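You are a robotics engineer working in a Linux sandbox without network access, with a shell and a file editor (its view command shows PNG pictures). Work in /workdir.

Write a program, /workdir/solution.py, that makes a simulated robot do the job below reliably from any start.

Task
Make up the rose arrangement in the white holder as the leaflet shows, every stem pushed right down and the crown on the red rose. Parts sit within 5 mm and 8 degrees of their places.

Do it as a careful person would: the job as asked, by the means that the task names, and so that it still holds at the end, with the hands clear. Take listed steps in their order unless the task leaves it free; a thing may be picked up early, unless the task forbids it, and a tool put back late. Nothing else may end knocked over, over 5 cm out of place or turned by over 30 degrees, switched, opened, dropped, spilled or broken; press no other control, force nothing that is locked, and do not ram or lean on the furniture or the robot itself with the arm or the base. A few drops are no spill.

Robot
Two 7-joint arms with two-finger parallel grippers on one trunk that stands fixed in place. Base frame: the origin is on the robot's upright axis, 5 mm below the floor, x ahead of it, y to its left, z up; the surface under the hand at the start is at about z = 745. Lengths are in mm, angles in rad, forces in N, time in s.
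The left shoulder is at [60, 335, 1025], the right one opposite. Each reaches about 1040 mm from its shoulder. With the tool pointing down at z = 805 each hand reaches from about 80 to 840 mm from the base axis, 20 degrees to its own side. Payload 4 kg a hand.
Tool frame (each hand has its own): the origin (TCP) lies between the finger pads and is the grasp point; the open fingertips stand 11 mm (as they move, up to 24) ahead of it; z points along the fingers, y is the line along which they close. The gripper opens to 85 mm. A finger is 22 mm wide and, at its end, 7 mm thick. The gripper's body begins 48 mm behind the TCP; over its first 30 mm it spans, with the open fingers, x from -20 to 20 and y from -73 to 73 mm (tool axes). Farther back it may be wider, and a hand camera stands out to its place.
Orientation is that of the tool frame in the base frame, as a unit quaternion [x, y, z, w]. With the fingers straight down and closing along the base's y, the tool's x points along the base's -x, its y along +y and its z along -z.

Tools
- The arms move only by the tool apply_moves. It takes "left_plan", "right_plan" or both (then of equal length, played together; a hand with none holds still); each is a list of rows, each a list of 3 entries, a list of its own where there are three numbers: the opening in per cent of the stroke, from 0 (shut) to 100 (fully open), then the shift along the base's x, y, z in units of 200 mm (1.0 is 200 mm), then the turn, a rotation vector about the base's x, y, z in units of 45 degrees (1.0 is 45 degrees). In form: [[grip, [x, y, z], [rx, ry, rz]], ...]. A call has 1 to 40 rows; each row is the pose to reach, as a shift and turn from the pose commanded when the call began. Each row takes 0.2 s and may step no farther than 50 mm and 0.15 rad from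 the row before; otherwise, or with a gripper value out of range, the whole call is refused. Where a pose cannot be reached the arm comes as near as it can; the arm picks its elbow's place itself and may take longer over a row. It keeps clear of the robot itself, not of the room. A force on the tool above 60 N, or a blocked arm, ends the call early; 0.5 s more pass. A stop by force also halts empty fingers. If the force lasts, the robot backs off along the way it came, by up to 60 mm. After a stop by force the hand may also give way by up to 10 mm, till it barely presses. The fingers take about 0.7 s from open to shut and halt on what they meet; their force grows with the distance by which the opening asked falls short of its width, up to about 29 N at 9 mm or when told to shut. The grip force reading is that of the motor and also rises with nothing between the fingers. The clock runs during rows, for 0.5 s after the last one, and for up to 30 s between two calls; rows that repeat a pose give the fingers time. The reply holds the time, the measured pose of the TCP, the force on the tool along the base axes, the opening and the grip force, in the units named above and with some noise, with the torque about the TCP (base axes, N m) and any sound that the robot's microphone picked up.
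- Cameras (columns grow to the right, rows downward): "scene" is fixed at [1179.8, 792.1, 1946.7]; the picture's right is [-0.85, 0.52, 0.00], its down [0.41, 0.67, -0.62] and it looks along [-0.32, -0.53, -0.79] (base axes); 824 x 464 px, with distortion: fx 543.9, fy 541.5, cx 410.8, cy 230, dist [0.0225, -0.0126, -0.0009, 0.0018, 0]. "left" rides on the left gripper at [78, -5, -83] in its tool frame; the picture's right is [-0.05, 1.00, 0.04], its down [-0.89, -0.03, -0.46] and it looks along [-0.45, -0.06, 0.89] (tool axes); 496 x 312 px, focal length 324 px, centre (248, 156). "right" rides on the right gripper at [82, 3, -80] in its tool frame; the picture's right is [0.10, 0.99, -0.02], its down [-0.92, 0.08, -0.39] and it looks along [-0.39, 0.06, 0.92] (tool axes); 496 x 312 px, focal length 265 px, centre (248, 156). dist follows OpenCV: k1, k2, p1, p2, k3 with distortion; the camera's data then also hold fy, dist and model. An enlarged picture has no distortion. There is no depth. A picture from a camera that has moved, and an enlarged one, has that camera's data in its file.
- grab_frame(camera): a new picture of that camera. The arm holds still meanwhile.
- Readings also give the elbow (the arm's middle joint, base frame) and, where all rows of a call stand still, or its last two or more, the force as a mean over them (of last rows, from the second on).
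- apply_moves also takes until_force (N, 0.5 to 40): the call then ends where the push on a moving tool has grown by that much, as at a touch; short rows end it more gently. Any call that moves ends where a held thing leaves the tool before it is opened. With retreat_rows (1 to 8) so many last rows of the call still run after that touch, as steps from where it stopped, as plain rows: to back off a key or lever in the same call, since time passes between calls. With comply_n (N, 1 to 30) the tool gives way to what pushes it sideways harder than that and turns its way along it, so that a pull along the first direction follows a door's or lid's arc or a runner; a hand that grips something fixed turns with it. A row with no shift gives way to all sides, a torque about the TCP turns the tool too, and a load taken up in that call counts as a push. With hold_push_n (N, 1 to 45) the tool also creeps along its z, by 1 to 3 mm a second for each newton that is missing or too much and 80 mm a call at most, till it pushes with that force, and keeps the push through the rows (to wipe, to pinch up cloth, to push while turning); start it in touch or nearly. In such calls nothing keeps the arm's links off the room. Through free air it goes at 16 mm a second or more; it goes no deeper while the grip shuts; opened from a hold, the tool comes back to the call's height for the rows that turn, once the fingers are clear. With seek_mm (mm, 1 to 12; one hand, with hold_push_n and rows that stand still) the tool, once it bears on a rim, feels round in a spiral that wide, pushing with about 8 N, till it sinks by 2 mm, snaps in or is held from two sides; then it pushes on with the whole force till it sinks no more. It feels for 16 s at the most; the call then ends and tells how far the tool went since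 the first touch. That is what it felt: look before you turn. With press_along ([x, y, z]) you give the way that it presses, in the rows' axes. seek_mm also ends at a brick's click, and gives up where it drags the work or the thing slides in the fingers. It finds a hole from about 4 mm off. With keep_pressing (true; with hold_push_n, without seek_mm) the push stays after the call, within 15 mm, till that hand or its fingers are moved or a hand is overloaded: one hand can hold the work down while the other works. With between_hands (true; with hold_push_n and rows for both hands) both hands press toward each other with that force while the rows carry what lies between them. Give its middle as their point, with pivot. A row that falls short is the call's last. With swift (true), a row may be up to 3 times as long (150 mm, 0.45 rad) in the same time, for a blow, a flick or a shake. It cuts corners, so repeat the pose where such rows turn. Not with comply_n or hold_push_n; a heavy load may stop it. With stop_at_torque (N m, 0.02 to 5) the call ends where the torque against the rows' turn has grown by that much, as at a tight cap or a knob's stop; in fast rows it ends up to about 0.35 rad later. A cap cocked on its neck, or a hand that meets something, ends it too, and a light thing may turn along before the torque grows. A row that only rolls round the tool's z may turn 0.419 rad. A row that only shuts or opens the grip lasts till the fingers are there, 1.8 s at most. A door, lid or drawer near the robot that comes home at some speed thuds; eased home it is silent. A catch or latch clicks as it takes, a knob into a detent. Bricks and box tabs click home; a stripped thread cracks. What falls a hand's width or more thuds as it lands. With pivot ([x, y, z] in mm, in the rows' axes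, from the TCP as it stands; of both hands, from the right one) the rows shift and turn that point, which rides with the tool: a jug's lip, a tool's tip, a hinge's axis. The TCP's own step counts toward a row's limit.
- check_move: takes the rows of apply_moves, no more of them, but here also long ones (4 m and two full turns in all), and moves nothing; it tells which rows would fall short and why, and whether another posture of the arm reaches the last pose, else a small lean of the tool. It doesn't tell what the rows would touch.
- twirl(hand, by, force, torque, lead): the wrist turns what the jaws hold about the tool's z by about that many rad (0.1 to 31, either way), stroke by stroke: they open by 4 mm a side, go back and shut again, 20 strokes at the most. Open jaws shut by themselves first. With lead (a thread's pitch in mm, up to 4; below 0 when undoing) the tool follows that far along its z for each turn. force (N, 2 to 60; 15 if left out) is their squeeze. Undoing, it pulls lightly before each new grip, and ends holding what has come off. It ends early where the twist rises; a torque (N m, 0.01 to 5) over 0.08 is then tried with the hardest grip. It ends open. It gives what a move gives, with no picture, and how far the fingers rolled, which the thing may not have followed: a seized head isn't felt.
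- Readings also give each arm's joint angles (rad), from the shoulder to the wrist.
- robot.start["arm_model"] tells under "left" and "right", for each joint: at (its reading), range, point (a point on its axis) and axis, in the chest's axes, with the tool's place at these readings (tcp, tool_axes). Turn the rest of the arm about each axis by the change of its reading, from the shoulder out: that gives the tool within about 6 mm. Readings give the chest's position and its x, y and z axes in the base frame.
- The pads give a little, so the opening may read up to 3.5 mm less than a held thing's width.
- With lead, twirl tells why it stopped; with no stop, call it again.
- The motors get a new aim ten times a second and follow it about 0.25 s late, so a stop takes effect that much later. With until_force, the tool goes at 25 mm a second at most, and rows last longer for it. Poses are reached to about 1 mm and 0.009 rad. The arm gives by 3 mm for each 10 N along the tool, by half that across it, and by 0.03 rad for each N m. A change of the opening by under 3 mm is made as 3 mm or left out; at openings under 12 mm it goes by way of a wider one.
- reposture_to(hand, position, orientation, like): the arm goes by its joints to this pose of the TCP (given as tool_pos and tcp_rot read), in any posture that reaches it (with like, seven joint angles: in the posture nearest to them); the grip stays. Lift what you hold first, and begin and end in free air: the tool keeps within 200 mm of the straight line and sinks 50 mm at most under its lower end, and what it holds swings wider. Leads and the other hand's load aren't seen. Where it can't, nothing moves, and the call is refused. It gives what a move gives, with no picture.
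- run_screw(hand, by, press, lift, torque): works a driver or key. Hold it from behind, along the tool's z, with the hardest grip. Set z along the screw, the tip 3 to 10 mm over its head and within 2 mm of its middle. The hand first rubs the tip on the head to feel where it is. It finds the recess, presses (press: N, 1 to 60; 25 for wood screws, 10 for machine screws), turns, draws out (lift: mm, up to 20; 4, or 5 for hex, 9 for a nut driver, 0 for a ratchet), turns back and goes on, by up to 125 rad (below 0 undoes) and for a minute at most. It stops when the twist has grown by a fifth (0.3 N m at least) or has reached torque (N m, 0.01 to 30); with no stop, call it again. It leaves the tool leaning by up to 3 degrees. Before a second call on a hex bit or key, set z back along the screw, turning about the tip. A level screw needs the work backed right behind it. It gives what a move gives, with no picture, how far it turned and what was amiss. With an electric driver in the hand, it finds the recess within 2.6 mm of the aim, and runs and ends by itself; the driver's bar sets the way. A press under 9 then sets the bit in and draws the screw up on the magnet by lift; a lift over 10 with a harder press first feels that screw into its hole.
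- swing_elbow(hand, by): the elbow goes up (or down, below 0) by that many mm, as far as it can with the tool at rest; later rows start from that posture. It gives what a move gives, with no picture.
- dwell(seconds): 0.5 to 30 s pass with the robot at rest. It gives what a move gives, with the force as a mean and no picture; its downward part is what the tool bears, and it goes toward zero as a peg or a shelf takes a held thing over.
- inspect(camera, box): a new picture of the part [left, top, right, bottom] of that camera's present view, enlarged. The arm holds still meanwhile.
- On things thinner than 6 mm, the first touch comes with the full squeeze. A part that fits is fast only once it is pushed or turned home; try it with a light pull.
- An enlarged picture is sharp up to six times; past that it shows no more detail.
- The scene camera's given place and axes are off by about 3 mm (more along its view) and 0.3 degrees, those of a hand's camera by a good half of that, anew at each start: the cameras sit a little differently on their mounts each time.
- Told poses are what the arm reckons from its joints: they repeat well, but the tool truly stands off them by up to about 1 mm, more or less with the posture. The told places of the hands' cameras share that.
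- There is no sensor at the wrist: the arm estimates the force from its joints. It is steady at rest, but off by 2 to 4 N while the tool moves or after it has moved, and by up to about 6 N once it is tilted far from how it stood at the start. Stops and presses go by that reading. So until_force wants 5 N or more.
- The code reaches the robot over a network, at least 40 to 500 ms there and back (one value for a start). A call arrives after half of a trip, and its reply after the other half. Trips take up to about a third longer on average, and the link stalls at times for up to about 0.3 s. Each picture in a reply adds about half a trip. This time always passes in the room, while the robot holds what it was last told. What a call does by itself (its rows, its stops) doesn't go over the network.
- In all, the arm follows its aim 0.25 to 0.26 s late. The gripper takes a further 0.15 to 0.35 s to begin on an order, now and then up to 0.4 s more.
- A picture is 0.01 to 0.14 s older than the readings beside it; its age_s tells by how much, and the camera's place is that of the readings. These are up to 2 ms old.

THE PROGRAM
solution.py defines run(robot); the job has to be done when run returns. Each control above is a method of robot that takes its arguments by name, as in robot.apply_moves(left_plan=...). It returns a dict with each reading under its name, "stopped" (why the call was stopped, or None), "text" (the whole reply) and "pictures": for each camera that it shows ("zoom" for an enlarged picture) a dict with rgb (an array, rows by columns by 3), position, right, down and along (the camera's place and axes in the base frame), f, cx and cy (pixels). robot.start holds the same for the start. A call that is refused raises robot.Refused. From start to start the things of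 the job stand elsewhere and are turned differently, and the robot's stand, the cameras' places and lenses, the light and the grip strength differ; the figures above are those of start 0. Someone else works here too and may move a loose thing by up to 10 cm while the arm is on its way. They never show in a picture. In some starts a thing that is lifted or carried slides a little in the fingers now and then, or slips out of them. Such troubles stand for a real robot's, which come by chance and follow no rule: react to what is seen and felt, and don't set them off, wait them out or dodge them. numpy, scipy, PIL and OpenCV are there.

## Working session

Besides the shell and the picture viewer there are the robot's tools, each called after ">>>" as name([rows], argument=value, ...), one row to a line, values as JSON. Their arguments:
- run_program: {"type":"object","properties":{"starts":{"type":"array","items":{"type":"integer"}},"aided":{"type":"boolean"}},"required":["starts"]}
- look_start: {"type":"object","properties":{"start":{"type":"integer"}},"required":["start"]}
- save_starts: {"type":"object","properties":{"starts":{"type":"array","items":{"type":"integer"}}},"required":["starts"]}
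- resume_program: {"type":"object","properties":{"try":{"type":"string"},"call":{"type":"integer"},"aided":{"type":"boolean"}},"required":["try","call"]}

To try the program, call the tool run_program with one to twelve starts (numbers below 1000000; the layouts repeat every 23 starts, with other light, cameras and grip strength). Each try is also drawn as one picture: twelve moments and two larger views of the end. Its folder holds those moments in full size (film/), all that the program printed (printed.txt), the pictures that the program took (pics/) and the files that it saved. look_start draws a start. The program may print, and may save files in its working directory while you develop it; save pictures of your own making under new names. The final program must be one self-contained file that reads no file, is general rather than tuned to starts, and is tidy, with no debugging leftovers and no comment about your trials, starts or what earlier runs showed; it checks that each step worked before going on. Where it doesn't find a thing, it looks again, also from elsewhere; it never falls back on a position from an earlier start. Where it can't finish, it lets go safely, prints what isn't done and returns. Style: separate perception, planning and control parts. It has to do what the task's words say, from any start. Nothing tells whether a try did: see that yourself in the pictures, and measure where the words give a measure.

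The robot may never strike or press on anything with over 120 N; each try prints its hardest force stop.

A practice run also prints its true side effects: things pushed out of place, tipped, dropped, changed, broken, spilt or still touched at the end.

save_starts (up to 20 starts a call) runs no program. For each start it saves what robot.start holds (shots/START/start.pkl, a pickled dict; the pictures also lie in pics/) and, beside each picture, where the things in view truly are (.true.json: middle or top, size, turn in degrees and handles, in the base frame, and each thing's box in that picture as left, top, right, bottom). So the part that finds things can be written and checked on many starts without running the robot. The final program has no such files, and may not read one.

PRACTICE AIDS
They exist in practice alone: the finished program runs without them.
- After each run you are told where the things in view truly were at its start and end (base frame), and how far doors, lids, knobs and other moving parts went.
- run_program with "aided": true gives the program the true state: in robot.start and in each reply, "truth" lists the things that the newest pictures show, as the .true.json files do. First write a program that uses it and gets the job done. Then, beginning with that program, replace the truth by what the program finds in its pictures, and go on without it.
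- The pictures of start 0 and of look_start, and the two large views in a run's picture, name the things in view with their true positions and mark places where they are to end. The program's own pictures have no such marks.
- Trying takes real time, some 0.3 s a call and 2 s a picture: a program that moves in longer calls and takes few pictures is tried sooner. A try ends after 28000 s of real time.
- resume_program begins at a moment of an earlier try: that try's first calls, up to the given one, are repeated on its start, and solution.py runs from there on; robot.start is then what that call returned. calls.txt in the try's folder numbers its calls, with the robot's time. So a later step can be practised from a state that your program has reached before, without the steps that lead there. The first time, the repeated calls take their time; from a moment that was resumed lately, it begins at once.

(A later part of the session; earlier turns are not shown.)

>>> run_program(starts=[46,47,49,50,53,54,55,58,60,62,63,67], aided=true)

```text
start 46: the program ran to its end; ended at 1396 s after 622 calls; force stops 0; side effects: none; picture: runs/013_start46/film.png
truly, at the start (base frame, mm): flower holder middle [701.0, 56.0, 795.0], turned -56.0 degrees; pleated frill middle [858.0, 329.0, 778.0], turned -150.0 degrees; cream stem rose middle [396.0, -123.0, 767.0], turned 24.0 degrees; cream stem rose middle [417.0, -298.0, 767.0], turned -133.0 degrees; cream stem rose middle [661.0, -22.0, 783.0], turned -163.0 degrees; cream stem rose middle [581.0, -195.0, 795.0], turned 162.0 degrees; cream stem rose middle [651.0, -195.0, 795.0], turned -63.0 degrees; cream stem rose middle [619.0, -257.0, 795.0], turned -6.0 degrees; red stem rose middle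 [548.0, -259.0, 808.0], turned -111.0 degrees; butterfly pick middle [720.0, -193.0, 818.0], turned -118.0 degrees; butterfly pick middle [688.0, -253.0, 818.0], turned -118.0 degrees; butterfly pick middle [656.0, -313.0, 818.0], turned -118.0 degrees; little crown middle [727.0, 223.0, 756.0], turned -138.0 degrees; stem block middle [599.0, -206.0, 764.0], turned -118.0 degrees
truly, at the end (base frame, mm): flower holder middle [701.0, 56.0, 795.0], turned -56.0 degrees; pleated frill middle [700.0, 56.0, 849.0], turned -180.0 degrees; cream stem rose middle [678.0, 10.0, 846.0], turned 154.0 degrees; cream stem rose middle [753.0, 61.0, 846.0], turned -135.0 degrees; cream stem rose middle [670.0, 101.0, 846.0], turned -88.0 degrees; cream stem rose middle [649.0, 52.0, 846.0], turned 0.0 degrees; cream stem rose middle [730.0, 14.0, 846.0], turned 47.0 degrees; red stem rose middle [548.0, -259.0, 808.0], turned -111.0 degrees; butterfly pick middle [721.0, -193.0, 818.0], turned -118.0 degrees; butterfly pick middle [689.0, -253.0, 818.0], turned -118.0 degrees; butterfly pick middle [657.0, -313.0, 818.0], turned -118.0 degrees; little crown middle [727.0, 223.0, 756.0], turned -138.0 degrees
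Not done: 1 x cream rose, 1 x red rose, 3 x butterfly, 1 x crown.

start 47: the program ran to its end; ended at 803 s after 503 calls; force stops 0; side effects: none; picture: runs/013_start47/film.png
truly, at the start (base frame, mm): flower holder middle [530.0, 117.0, 791.0], turned -50.0 degrees; pleated frill middle [460.0, 409.0, 775.0], turned -118.0 degrees; cream stem rose middle [400.0, -77.0, 792.0], turned 99.0 degrees; cream stem rose middle [384.0, -165.0, 783.0], turned 128.0 degrees; cream stem rose middle [460.0, -32.0, 792.0], turned -148.0 degrees; cream stem rose middle [472.0, -105.0, 792.0], turned -95.0 degrees; cream stem rose middle [530.0, -55.0, 792.0], turned -63.0 degrees; cream stem rose middle [588.0, -248.0, 763.0], turned -101.0 degrees; red stem rose middle [458.0, -272.0, 763.0], turned -91.0 degrees; butterfly pick middle [583.0, -11.0, 816.0], turned -81.0 degrees; butterfly pick middle [594.0, -80.0, 816.0], turned -81.0 degrees; butterfly pick middle [605.0, -149.0, 816.0], turned -81.0 degrees; little crown middle [343.0, 134.0, 751.0], turned -75.0 degrees; stem block middle [494.0, -99.0, 760.0], turned -81.0 degrees
truly, at the end (base frame, mm): flower holder middle [530.0, 117.0, 791.0], turned -50.0 degrees; pleated frill middle [530.0, 117.0, 847.0], turned -138.0 degrees; cream stem rose middle [478.0, 107.0, 844.0], turned 132.0 degrees; cream stem rose middle [549.0, 168.0, 844.0], turned 152.0 degrees; cream stem rose middle [510.0, 66.0, 844.0], turned -93.0 degrees; cream stem rose middle [583.0, 127.0, 844.0], turned -95.0 degrees; cream stem rose middle [494.0, 159.0, 844.0], turned -34.0 degrees; cream stem rose middle [564.0, 77.0, 844.0], turned 140.0 degrees; red stem rose middle [531.0, 116.0, 857.0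], turned -16.0 degrees; butterfly pick middle [460.0, 139.0, 868.0], turned -108.0 degrees; butterfly pick middle [584.0, 155.0, 868.0], turned -49.0 degrees; butterfly pick middle [545.0, 49.0, 868.0], turned 9.0 degrees; little crown middle [534.0, 115.0, 912.0], turned 16.0 degrees
The arrangement is complete.

start 49: the program ran to its end; ended at 344 s after 168 calls; force stops 0; side effects: bq cream2 is still touched; picture: runs/013_start49/film.png
truly, at the start (base frame, mm): flower holder middle [553.0, 387.0, 788.0], turned 3.0 degrees; pleated frill middle [611.0, 650.0, 770.0], turned 99.0 degrees; cream stem rose middle [394.0, 192.0, 788.0], turned 94.0 degrees; cream stem rose middle [384.0, 115.0, 788.0], turned 153.0 degrees; cream stem rose middle [463.0, 217.0, 788.0], turned 177.0 degrees; cream stem rose middle [456.0, 147.0, 788.0], turned -98.0 degrees; cream stem rose middle [522.0, 172.0, 788.0], turned -74.0 degrees; cream stem rose middle [761.0, 135.0, 759.0], turned -168.0 degrees; red stem rose middle [474.0, -10.0, 759.0], turned -58.0 degrees; butterfly pick middle [590.0, 203.0, 812.0], turned -97.0 degrees; butterfly pick middle [581.0, 132.0, 812.0], turned -97.0 degrees; butterfly pick middle [572.0, 63.0, 812.0], turned -97.0 degrees; little crown middle [374.0, 365.0, 747.0], turned -136.0 degrees; stem block middle [478.0, 142.0, 756.0], turned -97.0 degrees
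truly, at the end (base frame, mm): flower holder middle [553.0, 387.0, 788.0], turned 3.0 degrees; pleated frill middle [552.0, 386.0, 844.0], turned 109.0 degrees; cream stem rose middle [394.0, 192.0, 788.0], turned 94.0 degrees; cream stem rose middle [33.0, 717.0, 1102.0], turned -144.0 degrees; cream stem rose middle [463.0, 218.0, 788.0], turned 177.0 degrees; cream stem rose middle [456.0, 147.0, 788.0], turned -98.0 degrees; cream stem rose middle [522.0, 172.0, 788.0], turned -74.0 degrees; cream stem rose middle [576.0, 437.0, 841.0], turned 26.0 degrees; red stem rose middle [474.0, -10.0, 759.0], turned -58.0 degrees; butterfly pick middle [590.0, 203.0, 812.0], turned -97.0 degrees; butterfly pick middle [581.0, 132.0, 812.0], turned -97.0 degrees; butterfly pick middle [572.0, 63.0, 812.0], turned -97.0 degrees; little crown middle [374.0, 365.0, 747.0], turned -136.0 degrees
Not done: 5 x cream rose, 1 x red rose, 3 x butterfly, 1 x crown.

start 50: the program ran to its end; ended at 972 s after 518 calls; force stops 0; side effects: none; picture: runs/013_start50/film.png
truly, at the start (base frame, mm): flower holder middle [418.0, 486.0, 786.0], turned 127.0 degrees; pleated frill middle [466.0, 734.0, 769.0], turned 101.0 degrees; cream stem rose middle [250.0, 394.0, 759.0], turned -5.0 degrees; cream stem rose middle [238.0, 137.0, 759.0], turned -50.0 degrees; cream stem rose middle [396.0, 295.0, 759.0], turned -100.0 degrees; cream stem rose middle [384.0, 153.0, 786.0], turned -148.0 degrees; cream stem rose middle [451.0, 183.0, 786.0], turned -42.0 degrees; cream stem rose middle [440.0, 115.0, 786.0], turned 32.0 degrees; red stem rose middle [378.0, 84.0, 798.0], turned -89.0 degrees; butterfly pick middle [506.0, 209.0, 808.0], turned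 -97.0 degrees; butterfly pick middle [498.0, 142.0, 808.0], turned -97.0 degrees; butterfly pick middle [491.0, 75.0, 808.0], turned -97.0 degrees; little crown middle [274.0, 645.0, 747.0], turned -133.0 degrees; stem block middle [406.0, 153.0, 755.0], turned -97.0 degrees; rose arrangement leaflet middle [751.0, 542.0, 876.0], turned -95.0 degrees
truly, at the end (base frame, mm): flower holder middle [418.0, 486.0, 786.0], turned 127.0 degrees; pleated frill middle [418.0, 486.0, 839.0], turned 102.0 degrees; cream stem rose middle [450.0, 444.0, 837.0], turned -156.0 degrees; cream stem rose middle [439.0, 534.0, 837.0], turned -153.0 degrees; cream stem rose middle [366.0, 479.0, 837.0], turned -172.0 degrees; cream stem rose middle [397.0, 438.0, 837.0], turned -95.0 degrees; cream stem rose middle [471.0, 492.0, 837.0], turned 28.0 degrees; cream stem rose middle [388.0, 528.0, 837.0], turned 71.0 degrees; red stem rose middle [416.0, 487.0, 849.0], turned 49.0 degrees; butterfly pick middle [476.0, 461.0, 859.0], turned -111.0 degrees; butterfly pick middle [368.0, 450.0, 859.0], turned -51.0 degrees; butterfly pick middle [411.0, 550.0, 859.0], turned 8.0 degrees; little crown middle [414.0, 488.0, 902.0], turned -178.0 degrees
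The arrangement is complete.

start 53: the program ran to its end; ended at 1052 s after 623 calls; force stops 0; side effects: none; picture: runs/013_start53/film.png
truly, at the start (base frame, mm): flower holder middle [684.0, 145.0, 789.0], turned -18.0 degrees; pleated frill middle [862.0, 364.0, 771.0], turned -144.0 degrees; cream stem rose middle [643.0, -16.0, 759.0], turned -175.0 degrees; cream stem rose middle [348.0, -49.0, 760.0], turned 25.0 degrees; cream stem rose middle [802.0, -23.0, 753.0], turned 42.0 degrees; cream stem rose middle [530.0, -94.0, 789.0], turned -153.0 degrees; cream stem rose middle [605.0, -111.0, 789.0], turned -78.0 degrees; cream stem rose middle [555.0, -164.0, 789.0], turned -29.0 degrees; red stem rose middle [457.0, -161.0, 778.0], turned -92.0 degrees; butterfly pick middle [669.0, -131.0, 813.0], turned -133.0 degrees; butterfly pick middle [621.0, -183.0, 813.0], turned -133.0 degrees; butterfly pick middle [572.0, -235.0, 813.0], turned -133.0 degrees; little crown middle [577.0, 300.0, 748.0], turned -33.0 degrees; stem block middle [548.0, -109.0, 757.0], turned -133.0 degrees
truly, at the end (base frame, mm): flower holder middle [684.0, 145.0, 789.0], turned -18.0 degrees; pleated frill middle [685.0, 146.0, 845.0], turned -155.0 degrees; cream stem rose middle [726.0, 181.0, 842.0], turned 37.0 degrees; cream stem rose middle [736.0, 126.0, 842.0], turned 128.0 degrees; cream stem rose middle [694.0, 92.0, 842.0], turned -58.0 degrees; cream stem rose middle [630.0, 162.0, 842.0], turned 36.0 degrees; cream stem rose middle [643.0, 109.0, 842.0], turned 149.0 degrees; cream stem rose middle [672.0, 199.0, 842.0], turned 8.0 degrees; red stem rose middle [682.0, 145.0, 855.0], turned -63.0 degrees; butterfly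 pick middle [615.0, 126.0, 866.0], turned -79.0 degrees; butterfly pick middle [705.0, 203.0, 866.0], turned -18.0 degrees; butterfly pick middle [728.0, 93.0, 866.0], turned -136.0 degrees; little crown middle [680.0, 145.0, 911.0], turned 28.0 degrees
The arrangement is complete.

start 54: the program ran to its end; ended at 1264 s after 713 calls; force stops 0; side effects: none; picture: runs/013_start54/film.png
truly, at the start (base frame, mm): flower holder middle [558.0, 434.0, 794.0], turned 11.0 degrees; pleated frill middle [650.0, 688.0, 777.0], turned 5.0 degrees; cream stem rose middle [327.0, 267.0, 765.0], turned -142.0 degrees; cream stem rose middle [290.0, 137.0, 765.0], turned 131.0 degrees; cream stem rose middle [539.0, 341.0, 781.0], turned 115.0 degrees; cream stem rose middle [424.0, 149.0, 794.0], turned 155.0 degrees; cream stem rose middle [552.0, 166.0, 795.0], turned -26.0 degrees; cream stem rose middle [562.0, 96.0, 794.0], turned 43.0 degrees; red stem rose middle [502.0, 49.0, 807.0], turned -85.0 degrees; butterfly pick middle [608.0, 204.0, 819.0], turned -81.0 degrees; butterfly pick middle [610.0, 138.0, 818.0], turned -81.0 degrees; butterfly pick middle [630.0, 62.0, 819.0], turned -81.0 degrees; little crown middle [340.0, 552.0, 753.0], turned -135.0 degrees; stem block middle [516.0, 124.0, 762.0], turned -81.0 degrees
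truly, at the end (base frame, mm): flower holder middle [559.0, 434.0, 794.0], turned 10.0 degrees; pleated frill middle [558.0, 432.0, 851.0], turned 25.0 degrees; cream stem rose middle [503.0, 424.0, 848.0], turned 125.0 degrees; cream stem rose middle [594.0, 390.0, 848.0], turned 146.0 degrees; cream stem rose middle [576.0, 486.0, 848.0], turned -86.0 degrees; cream stem rose middle [541.0, 381.0, 848.0], turned -173.0 degrees; cream stem rose middle [523.0, 478.0, 848.0], turned 38.0 degrees; cream stem rose middle [613.0, 443.0, 848.0], turned 101.0 degrees; red stem rose middle [558.0, 435.0, 861.0], turned -94.0 degrees; butterfly pick middle [619.0, 411.0, 872.0], turned -115.0 degrees; butterfly pick middle [547.0, 502.0, 872.0], turned -168.0 degrees; butterfly pick middle [316.0, 263.0, 745.0], turned -121.0 degrees; little crown middle [340.0, 552.0, 753.0], turned -135.0 degrees
Not done: 1 x butterfly, 1 x crown.

start 55: the program ran to its end; ended at 1191 s after 724 calls; force stops 0; side effects: none; picture: runs/013_start55/film.png
truly, at the start (base frame, mm): flower holder middle [712.0, 61.0, 787.0], turned -115.0 degrees; pleated frill middle [906.0, 256.0, 770.0], turned -153.0 degrees; cream stem rose middle [462.0, -76.0, 778.0], turned -47.0 degrees; cream stem rose middle [412.0, -183.0, 787.0], turned 96.0 degrees; cream stem rose middle [586.0, -92.0, 758.0], turned 95.0 degrees; cream stem rose middle [483.0, -198.0, 787.0], turned 179.0 degrees; cream stem rose middle [650.0, -126.0, 753.0], turned 43.0 degrees; cream stem rose middle [510.0, -267.0, 787.0], turned 0.0 degrees; red stem rose middle [438.0, -257.0, 800.0], turned -123.0 degrees; butterfly pick middle [627.0, -225.0, 811.0], turned -131.0 degrees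; butterfly pick middle [581.0, -279.0, 811.0], turned -131.0 degrees; butterfly pick middle [536.0, -332.0, 811.0], turned -131.0 degrees; little crown middle [727.0, 292.0, 746.0], turned -101.0 degrees; stem block middle [502.0, -214.0, 755.0], turned -131.0 degrees; rose arrangement leaflet middle [852.0, -202.0, 866.0], turned -135.0 degrees
truly, at the end (base frame, mm): flower holder middle [713.0, 60.0, 787.0], turned -116.0 degrees; pleated frill middle [713.0, 59.0, 843.0], turned 176.0 degrees; cream stem rose middle [689.0, 11.0, 840.0], turned -5.0 degrees; cream stem rose middle [657.0, 56.0, 840.0], turned 123.0 degrees; cream stem rose middle [744.0, 14.0, 840.0], turned 71.0 degrees; cream stem rose middle [683.0, 104.0, 840.0], turned 179.0 degrees; cream stem rose middle [766.0, 64.0, 840.0], turned 110.0 degrees; cream stem rose middle [737.0, 109.0, 840.0], turned 29.0 degrees; red stem rose middle [712.0, 61.0, 853.0], turned -81.0 degrees; butterfly pick middle [653.0, 17.0, 864.0], turned -54.0 degrees; butterfly pick middle [703.0, 126.0, 864.0], turned -175.0 degrees; butterfly pick middle [772.0, 37.0, 864.0], turned -113.0 degrees; little crown middle [710.0, 64.0, 908.0], turned -42.0 degrees
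The arrangement is complete.

start 58: the program ran to its end; ended at 1533 s after 752 calls; force stops 0; side effects: none; picture: runs/013_start58/film.png
truly, at the start (base frame, mm): flower holder middle [552.0, 478.0, 788.0], turned 92.0 degrees; pleated frill middle [652.0, 712.0, 772.0], turned -149.0 degrees; cream stem rose middle [425.0, 420.0, 776.0], turned -159.0 degrees; cream stem rose middle [315.0, 190.0, 761.0], turned -178.0 degrees; cream stem rose middle [502.0, 361.0, 760.0], turned -101.0 degrees; cream stem rose middle [488.0, 198.0, 789.0], turned -134.0 degrees; cream stem rose middle [554.0, 229.0, 789.0], turned -40.0 degrees; cream stem rose middle [571.0, 96.0, 780.0], turned 92.0 degrees; red stem rose middle [385.0, 69.0, 761.0], turned 66.0 degrees; butterfly pick middle [613.0, 251.0, 812.0], turned -95.0 degrees; butterfly pick middle [601.0, 189.0, 811.0], turned -95.0 degrees; butterfly pick middle [606.0, 127.0, 812.0], turned -95.0 degrees; little crown middle [435.0, 631.0, 749.0], turned -27.0 degrees; stem block middle [510.0, 197.0, 758.0], turned -95.0 degrees
truly, at the end (base frame, mm): flower holder middle [552.0, 478.0, 788.0], turned 92.0 degrees; pleated frill middle [552.0, 478.0, 842.0], turned -129.0 degrees; cream stem rose middle [550.0, 530.0, 839.0], turned -26.0 degrees; cream stem rose middle [597.0, 505.0, 839.0], turned -158.0 degrees; cream stem rose middle [505.0, 503.0, 839.0], turned 24.0 degrees; cream stem rose middle [554.0, 424.0, 839.0], turned -154.0 degrees; cream stem rose middle [507.0, 448.0, 839.0], turned -7.0 degrees; cream stem rose middle [598.0, 452.0, 839.0], turned 110.0 degrees; red stem rose middle [553.0, 475.0, 852.0], turned -172.0 degrees; butterfly pick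 middle [581.0, 531.0, 862.0], turned -31.0 degrees; butterfly pick middle [487.0, 476.0, 862.0], turned -86.0 degrees; butterfly pick middle [587.0, 423.0, 862.0], turned -146.0 degrees; little crown middle [554.0, 472.0, 905.0], turned -87.0 degrees
The arrangement is complete.

start 60: the program ran to its end; ended at 1180 s after 728 calls; force stops 0; side effects: none; picture: runs/013_start60/film.png
truly, at the start (base frame, mm): flower holder middle [455.0, 521.0, 793.0], turned 77.0 degrees; pleated frill middle [433.0, 817.0, 776.0], turned 63.0 degrees; cream stem rose middle [406.0, 320.0, 794.0], turned 87.0 degrees; cream stem rose middle [274.0, 208.0, 765.0], turned 17.0 degrees; cream stem rose middle [603.0, 390.0, 758.0], turned 32.0 degrees; cream stem rose middle [456.0, 262.0, 794.0], turned -165.0 degrees; cream stem rose middle [653.0, 370.0, 780.0], turned -150.0 degrees; cream stem rose middle [507.0, 210.0, 794.0], turned -6.0 degrees; red stem rose middle [435.0, 192.0, 806.0], turned -100.0 degrees; butterfly pick middle [592.0, 299.0, 817.0], turned -108.0 degrees; butterfly pick middle [570.0, 232.0, 817.0], turned -108.0 degrees; butterfly pick middle [550.0, 166.0, 817.0], turned -108.0 degrees; little crown middle [285.0, 572.0, 753.0], turned -52.0 degrees; stem block middle [478.0, 257.0, 761.0], turned -108.0 degrees
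truly, at the end (base frame, mm): flower holder middle [454.0, 521.0, 793.0], turned 77.0 degrees; pleated frill middle [454.0, 521.0, 849.0], turned 74.0 degrees; cream stem rose middle [466.0, 572.0, 846.0], turned 116.0 degrees; cream stem rose middle [493.0, 483.0, 846.0], turned 61.0 degrees; cream stem rose middle [401.0, 504.0, 846.0], turned 162.0 degrees; cream stem rose middle [443.0, 466.0, 846.0], turned -88.0 degrees; cream stem rose middle [413.0, 558.0, 846.0], turned -79.0 degrees; cream stem rose middle [508.0, 536.0, 846.0], turned 101.0 degrees; red stem rose middle [456.0, 521.0, 859.0], turned -83.0 degrees; butterfly pick middle [476.0, 456.0, 869.0], turned -164.0 degrees; butterfly pick middle [387.0, 536.0, 869.0], turned -104.0 degrees; butterfly pick middle [501.0, 572.0, 869.0], turned -44.0 degrees; little crown middle [285.0, 572.0, 753.0], turned -52.0 degrees
Not done: 1 x crown.

start 62: the program ran to its end; ended at 1003 s after 545 calls; force stops 0; side effects: none; picture: runs/013_start62/film.png
truly, at the start (base frame, mm): flower holder middle [585.0, 476.0, 801.0], turned -94.0 degrees; pleated frill middle [564.0, 765.0, 784.0], turned -120.0 degrees; cream stem rose middle [330.0, 291.0, 773.0], turned 45.0 degrees; cream stem rose middle [329.0, 99.0, 773.0], turned -171.0 degrees; cream stem rose middle [456.0, 343.0, 773.0], turned -82.0 degrees; cream stem rose middle [558.0, 130.0, 801.0], turned -151.0 degrees; cream stem rose middle [630.0, 138.0, 801.0], turned -66.0 degrees; cream stem rose middle [605.0, 73.0, 801.0], turned -10.0 degrees; red stem rose middle [529.0, 60.0, 814.0], turned -92.0 degrees; butterfly pick middle [703.0, 146.0, 824.0], turned -112.0 degrees; butterfly pick middle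 [678.0, 81.0, 824.0], turned -112.0 degrees; butterfly pick middle [652.0, 16.0, 824.0], turned -112.0 degrees; little crown middle [394.0, 498.0, 761.0], turned -35.0 degrees
truly, at the end (base frame, mm): flower holder middle [585.0, 476.0, 801.0], turned -94.0 degrees; pleated frill middle [585.0, 475.0, 856.0], turned -150.0 degrees; cream stem rose middle [629.0, 447.0, 854.0], turned 32.0 degrees; cream stem rose middle [535.0, 451.0, 854.0], turned 115.0 degrees; cream stem rose middle [580.0, 420.0, 854.0], turned 157.0 degrees; cream stem rose middle [540.0, 507.0, 854.0], turned -132.0 degrees; cream stem rose middle [635.0, 499.0, 854.0], turned -25.0 degrees; cream stem rose middle [589.0, 530.0, 854.0], turned 120.0 degrees; red stem rose middle [583.0, 473.0, 866.0], turned -85.0 degrees; butterfly pick middle [648.0, 470.0, 877.0], turned -99.0 degrees; butterfly pick middle [553.0, 542.0, 877.0], turned -154.0 degrees; butterfly pick middle [550.0, 414.0, 877.0], turned -36.0 degrees; little crown middle [582.0, 469.0, 921.0], turned -36.0 degrees
The arrangement is complete.

start 63: the program ran to its end; ended at 1230 s after 660 calls; force stops 0; side effects: bq butterfly1 is still touched; picture: runs/013_start63/film.png
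truly, at the start (base frame, mm): flower holder middle [724.0, 221.0, 783.0], turned -136.0 degrees; pleated frill middle [862.0, 460.0, 766.0], turned -173.0 degrees; cream stem rose middle [535.0, 35.0, 774.0], turned 23.0 degrees; cream stem rose middle [489.0, -16.0, 774.0], turned 78.0 degrees; cream stem rose middle [619.0, 108.0, 754.0], turned -125.0 degrees; cream stem rose middle [581.0, -60.0, 784.0], turned -170.0 degrees; cream stem rose middle [839.0, 59.0, 748.0], turned 168.0 degrees; cream stem rose middle [606.0, -129.0, 784.0], turned -29.0 degrees; red stem rose middle [491.0, -196.0, 754.0], turned 56.0 degrees; butterfly pick middle [721.0, -91.0, 808.0], turned -131.0 degrees; butterfly pick middle [674.0, -146.0, 808.0], turned -131.0 degrees; butterfly pick middle [628.0, -200.0, 808.0], turned -131.0 degrees; little crown middle [580.0, 244.0, 742.0], turned 15.0 degrees; stem block middle [601.0, -74.0, 751.0], turned -131.0 degrees
truly, at the end (base frame, mm): flower holder middle [724.0, 221.0, 783.0], turned -136.0 degrees; pleated frill middle [724.0, 222.0, 840.0], turned 167.0 degrees; cream stem rose middle [684.0, 181.0, 837.0], turned 56.0 degrees; cream stem rose middle [777.0, 205.0, 837.0], turned 119.0 degrees; cream stem rose middle [711.0, 275.0, 837.0], turned 106.0 degrees; cream stem rose middle [737.0, 168.0, 837.0], turned -178.0 degrees; cream stem rose middle [765.0, 259.0, 837.0], turned -110.0 degrees; cream stem rose middle [670.0, 238.0, 837.0], turned 32.0 degrees; red stem rose middle [722.0, 222.0, 850.0], turned -94.0 degrees; butterfly pick middle [331.0, -637.0, 1066.0], turned 43.0 degrees; butterfly pick middle [663.0, 205.0, 862.0], turned 137.0 degrees; butterfly pick middle [773.0, 173.0, 861.0],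 turned -138.0 degrees; little crown middle [580.0, 244.0, 742.0], turned 15.0 degrees
Not done: 2 x butterfly, 1 x crown.

start 67: the program ran to its end; ended at 996 s after 543 calls; force stops 0; side effects: none; picture: runs/013_start67/film.png
truly, at the start (base frame, mm): flower holder middle [740.0, -82.0, 792.0], turned -149.0 degrees; pleated frill middle [935.0, 134.0, 775.0], turned 38.0 degrees; cream stem rose middle [615.0, -78.0, 763.0], turned -145.0 degrees; cream stem rose middle [501.0, -29.0, 779.0], turned 83.0 degrees; cream stem rose middle [635.0, -162.0, 763.0], turned 39.0 degrees; cream stem rose middle [527.0, -214.0, 793.0], turned 155.0 degrees; cream stem rose middle [591.0, -254.0, 793.0], turned -122.0 degrees; cream stem rose middle [525.0, -290.0, 793.0], turned -64.0 degrees; red stem rose middle [459.0, -248.0, 805.0], turned -144.0 degrees; butterfly pick middle [642.0, -297.0, 817.0], turned -152.0 degrees; butterfly pick middle [582.0, -323.0, 816.0], turned -152.0 degrees; butterfly pick middle [516.0, -363.0, 817.0], turned -152.0 degrees; little crown middle [581.0, 83.0, 751.0], turned 1.0 degrees; stem block middle [537.0, -237.0, 760.0], turned -152.0 degrees
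truly, at the end (base frame, mm): flower holder middle [740.0, -82.0, 792.0], turned -149.0 degrees; pleated frill middle [740.0, -83.0, 849.0], turned 16.0 degrees; cream stem rose middle [787.0, -109.0, 846.0], turned 143.0 degrees; cream stem rose middle [692.0, -110.0, 846.0], turned -103.0 degrees; cream stem rose middle [635.0, -162.0, 763.0], turned 39.0 degrees; cream stem rose middle [738.0, -28.0, 846.0], turned 146.0 degrees; cream stem rose middle [741.0, -136.0, 846.0], turned -37.0 degrees; cream stem rose middle [691.0, -56.0, 846.0], turned 38.0 degrees; red stem rose middle [459.0, -247.0, 805.0], turned -144.0 degrees; butterfly pick middle [640.0, -297.0, 817.0], turned -153.0 degrees; butterfly pick middle [581.0, -321.0, 816.0], turned -152.0 degrees; butterfly pick middle [514.0, -363.0, 817.0], turned -153.0 degrees; little crown middle [581.0, 83.0, 751.0], turned 1.0 degrees
Not done: 1 x cream rose, 1 x red rose, 3 x butterfly, 1 x crown.
```

```bash
cd /workdir && ls && wc -l src/*.py && cat mk.sh
```

```text
dev.py
exp
lib.py
mk.sh
mkscenes.py
mont.py
pics
pics.sh
runs
scenes
shots
solution.py
src
src_bak1
start0
sub.py
sv.py
t.py
t_find.py
t_held.py
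t_kin.py
t_plan.py
tab.py
v.py
viz
   130 src/00_head.py
    67 src/04_solids.py
   113 src/10_view.py
    63 src/12_fit.py
   105 src/14_holder.py
   213 src/16_kinds.py
   225 src/18_find.py
   133 src/20_scene.py
   111 src/40_kin.py
    55 src/44_route.py
    82 src/46_viewpoints.py
   251 src/48_grasps.py
   140 src/60_arm.py
    30 src/62_cameras.py
   133 src/64_lookout.py
   192 src/66_florist.py
  2043 total
#!/bin/bash
cd /workdir; if [ "$1" = final ]; then cat src/*.py > solution.py; else cat src/*.py exp/rec.py $1 > solution.py; fi; python3 -c "import solution" && wc -l solution.py
```

```bash
cd /workdir && cat src/66_florist.py
```

```text
# ---------------------------------------------------------------- Control: the job

class Florist:
    """Fills the places of the arrangement in the leaflet's order."""

    PATIENCE = 9  # setbacks after which it gives up

    def __init__(self, lookout):
        self.lookout, self.scene, self.arms, self.cameras = lookout, lookout.scene, lookout.arms, lookout.cameras
        self.planner = Planner(self.scene, {hand: arm.kinematics for hand, arm in self.arms.items()})
        self.arm, self.doubted = self.arms[lookout.nearer(self.scene.foot)], []

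    def arrange(self):
        """Works till all is seated. After a setback it frees its hand and takes stock anew."""
        for setbacks in range(self.PATIENCE):
            try:
                if setbacks:
                    self._recover()
                while self.scene.next_kind():
                    self._transfer(self.scene.next_kind())
                return
            except Trouble as trouble:
                print(f"Setback: {trouble}.")

    def _recover(self):
        if self.arm.load:
            self._lay_down()
        focus = self.arm.pose.p
        self.lookout.track_holder(self.arm.hand)
        self.lookout.survey(focus)

    def _transfer(self, kind):
        """Takes a part of that kind and seats it, or lays it where it can be taken better."""
        if not self.scene.spares(kind):
            raise Trouble(f"no {kind.name} is to be seen")
        pick = self.planner.pick(self.scene.spares(kind), {hand: 0.7 * (hand != self.arm.hand) for hand in HANDS})
        if pick is None:
            raise Trouble(f"there is no way to take a {kind.name}")
        self.arm = self.arms[pick.hand]
        if self._take(pick) and not (pick.direct and self._seat()):
            raise Trouble(f"the {kind.name} has to be laid down and taken anew")

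    @contextmanager
    def _trying(self, tool):
        """Marks a tool pose as one to shun if the work at it goes wrong; goes on if it was only out of reach."""
        try:
            yield
        except Trouble as trouble:
            self.planner.failed[self.arm.hand].append(tool)
            if not isinstance(trouble, NoWay) or len(self.planner.failed[self.arm.hand]) % 6 == 0:
                raise

    def _take(self, pick):
        """Takes and lifts a part; tells whether it did, or whether the grasp has to be planned anew."""
        arm, thing, kind = self.arm, pick.thing, pick.thing.kind
        with self._trying(pick.tool):
            self.lookout.park(other(arm.hand))
            arm.grip(pick.grip.opening)
            self.lookout.travel(arm.hand, pick.tool.shifted(-APPROACH * pick.tool.z), pick.posture)
            hold = thing.pose.inverse() @ pick.tool
            thing.pose = self._confirm(thing).pose
            shift = (thing.pose @ hold).point(0, 0, 10) - pick.tool.point(0, 0, 10)
            if norm(shift) > 5:
                raise NoWay(f"the {kind.name} lies a little elsewhere")
            tool = pick.tool.shifted(across(shift, UP))
            arm.line(tool.shifted(-0.7 * APPROACH * tool.z))
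            if arm.push(tool, 4, 8) < 4:
                arm.grip(0)
            if arm.opening or not 0.3 * pick.grip.width < arm.width < pick.grip.width + 4:
                arm.let_go(pick.grip.opening)
                raise Trouble(f"the grasp on the {kind.name} failed")
            self.scene.loose.remove(thing)
            arm.load = Load(kind, pick.grip, hold)
            arm.line(arm.pose.shifted(pick.rise), 8)
        return arm.load is not None

    def _confirm(self, thing):
        """Looks once more at a part just before it is taken. A place that a new survey has borne out is trusted."""
        views = []
        for camera in (self.arm.hand, "scene"):
            views.append(self._close_up(camera, thing.kind, thing.pose))
            found, clarity = find_again(thing, views)
            if clarity > 0.3:
                return found
        if any(norm(thing.middle - place) < 6 for place in self.doubted):
            return thing
        self.doubted.append(thing.middle)
        raise Trouble(f"the {thing.kind.name} isn't seen where it was")

    def _close_up(self, camera, kind, pose):
        return self.cameras.close_up(camera, pose.place([(0, 0, 0), (0, 0, kind.middle)]), kind.radius + 25)

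    def _measure(self, put):
        """Finds how the part sits in the hand, with the other hand's camera if two pictures leave a doubt."""
        arm, load, helper = self.arm, self.arm.load, other(self.arm.hand)
        mount = self.cameras.mounts[arm.hand]
        self.lookout.travel(arm.hand, *self.planner.station(arm.hand, arm.pose, put, load, arm.balls, mount, self.cameras.eye))
        pads = arm.pose.shifted((fingertip_reach(arm.width) - 10) * arm.pose.z)
        views = [self._close_up(camera, load.kind, arm.part) for camera in (arm.hand, "scene")]
        pose, sure = find_held(views, [0.35, 0.9], load.kind, pads, arm.part)
        if not sure:
            target = pose.point(0, 0, 0.3 * load.kind.length)
            blockers = self.scene.solids() + [solid for solid in arm.kinematics.solids(arm.joints, 5) if solid.distance(target) > 10]
            eye = views[support(load.kind.match, views, pose[None]).argmax()].pose.p
            if self.lookout.aim(helper, target, *side_views(target, eye, blockers, self.scene.solids())):
                views.append(self._close_up(helper, load.kind, arm.part))
                pose = find_held(views, [0.35, 0.9, 0.5], load.kind, pads, arm.part)[0]
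            self.lookout.park(helper)
        load.hold = pose.inverse() @ arm.pose

    def _seat(self):
        """Puts the held part into a place of the arrangement; tells whether it could."""
        arm, kind = self.arm, self.arm.load.kind
        for _ in range(4):
            put = self.planner.seat(arm.hand, arm.joints, arm.load)
            if put is None:
                break
            with self._trying(put.tool):
                self._measure(put)
                put = self.planner.seat(arm.hand, arm.joints, arm.load)
                if put and self._insert(put):
                    self._check(kind, put.place)
                    return True
        return False

    def _insert(self, put):
        """Lowers the part into its place and lets go; tells whether it went in."""
        arm, scene, load = self.arm, self.scene, self.arm.load
        depth = scene.depth(put.place)
        tool_in_seat = scene.seat(put.place).inverse() @ put.tool.shifted(-put.short * UP)
        hover = put.tool.shifted((depth + 18 - put.short) * UP)
        self.lookout.travel(arm.hand, hover, put.posture)
        views = [self.cameras.whole(arm.hand), self.cameras.close_up("scene", scene.holder.top, 150)]
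        if not scene.track_holder(views):
            raise Trouble("the holder isn't seen where it was")
        home = scene.seat(put.place) @ tool_in_seat
        if norm(across(home.p - hover.p, UP)) > 6:
            return False
        arm.line(home.shifted((depth + 8) * UP), 5)
        arm.line(home.shifted((depth + 6) * UP), 5)
        arm.push(home.shifted((put.short or -3) * UP), 2, 7)
        left = arm.pose.p[2] - home.p[2]
        if left > 0.65 * depth:
            arm.line(hover, 8)
            return False
        arm.let_go(load.grip.release)
        if left > 3 and load.kind.stem:
            self._press(scene.seat(put.place).point(0, 0, load.kind.length))
        return True

    def _lay_down(self):
        arm = self.arm
        for _ in range(4):
            put = self.planner.lay_down(arm.hand, arm.joints, arm.load)
            if put:
                with self._trying(put.tool):
                    self.lookout.travel(arm.hand, put.tool.shifted(25 * UP), put.posture)
                    arm.push(put.tool.shifted(-3 * UP), 2, 6)
                    return arm.let_go(arm.load.grip.opening)
        raise Trouble(f"there is no place to lay the {arm.load.kind.name} down")

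    def _press(self, top):
        """Pushes a stem right down with the shut fingertips."""
        arm = self.arm
        put = self.planner.press(arm.hand, arm.joints, top)
        if put:
            arm.grip(0)
            self.lookout.travel(arm.hand, put.tool.shifted(45 * UP), put.posture)
            arm.push(put.tool.shifted(-3 * UP), 2, 7)
            arm.line(put.tool.shifted(45 * UP))

    def _check(self, kind, place):
        """Looks whether a part sits in its place."""
        views = self.lookout.track_holder(self.arm.hand)
        if not self.scene.check_place(views, kind, place):
            raise Trouble(f"the {kind.name} isn't seen in its place")


def run(robot):
    lookout = Lookout(robot)
    try:
        lookout.find_holder()
        Florist(lookout).arrange()
        for hand in HANDS:
            lookout.park(hand)
    except Trouble as trouble:
        print(f"Stopped: {trouble}.")
    scene = lookout.scene
    missing = [f"{len(scene.open_places(kind))} x {kind.name}" for kind in scene.steps if scene.open_places(kind)] if scene else ["all"]
    print(f"Not done: {', '.join(missing)}." if missing else "The arrangement is complete.")
```

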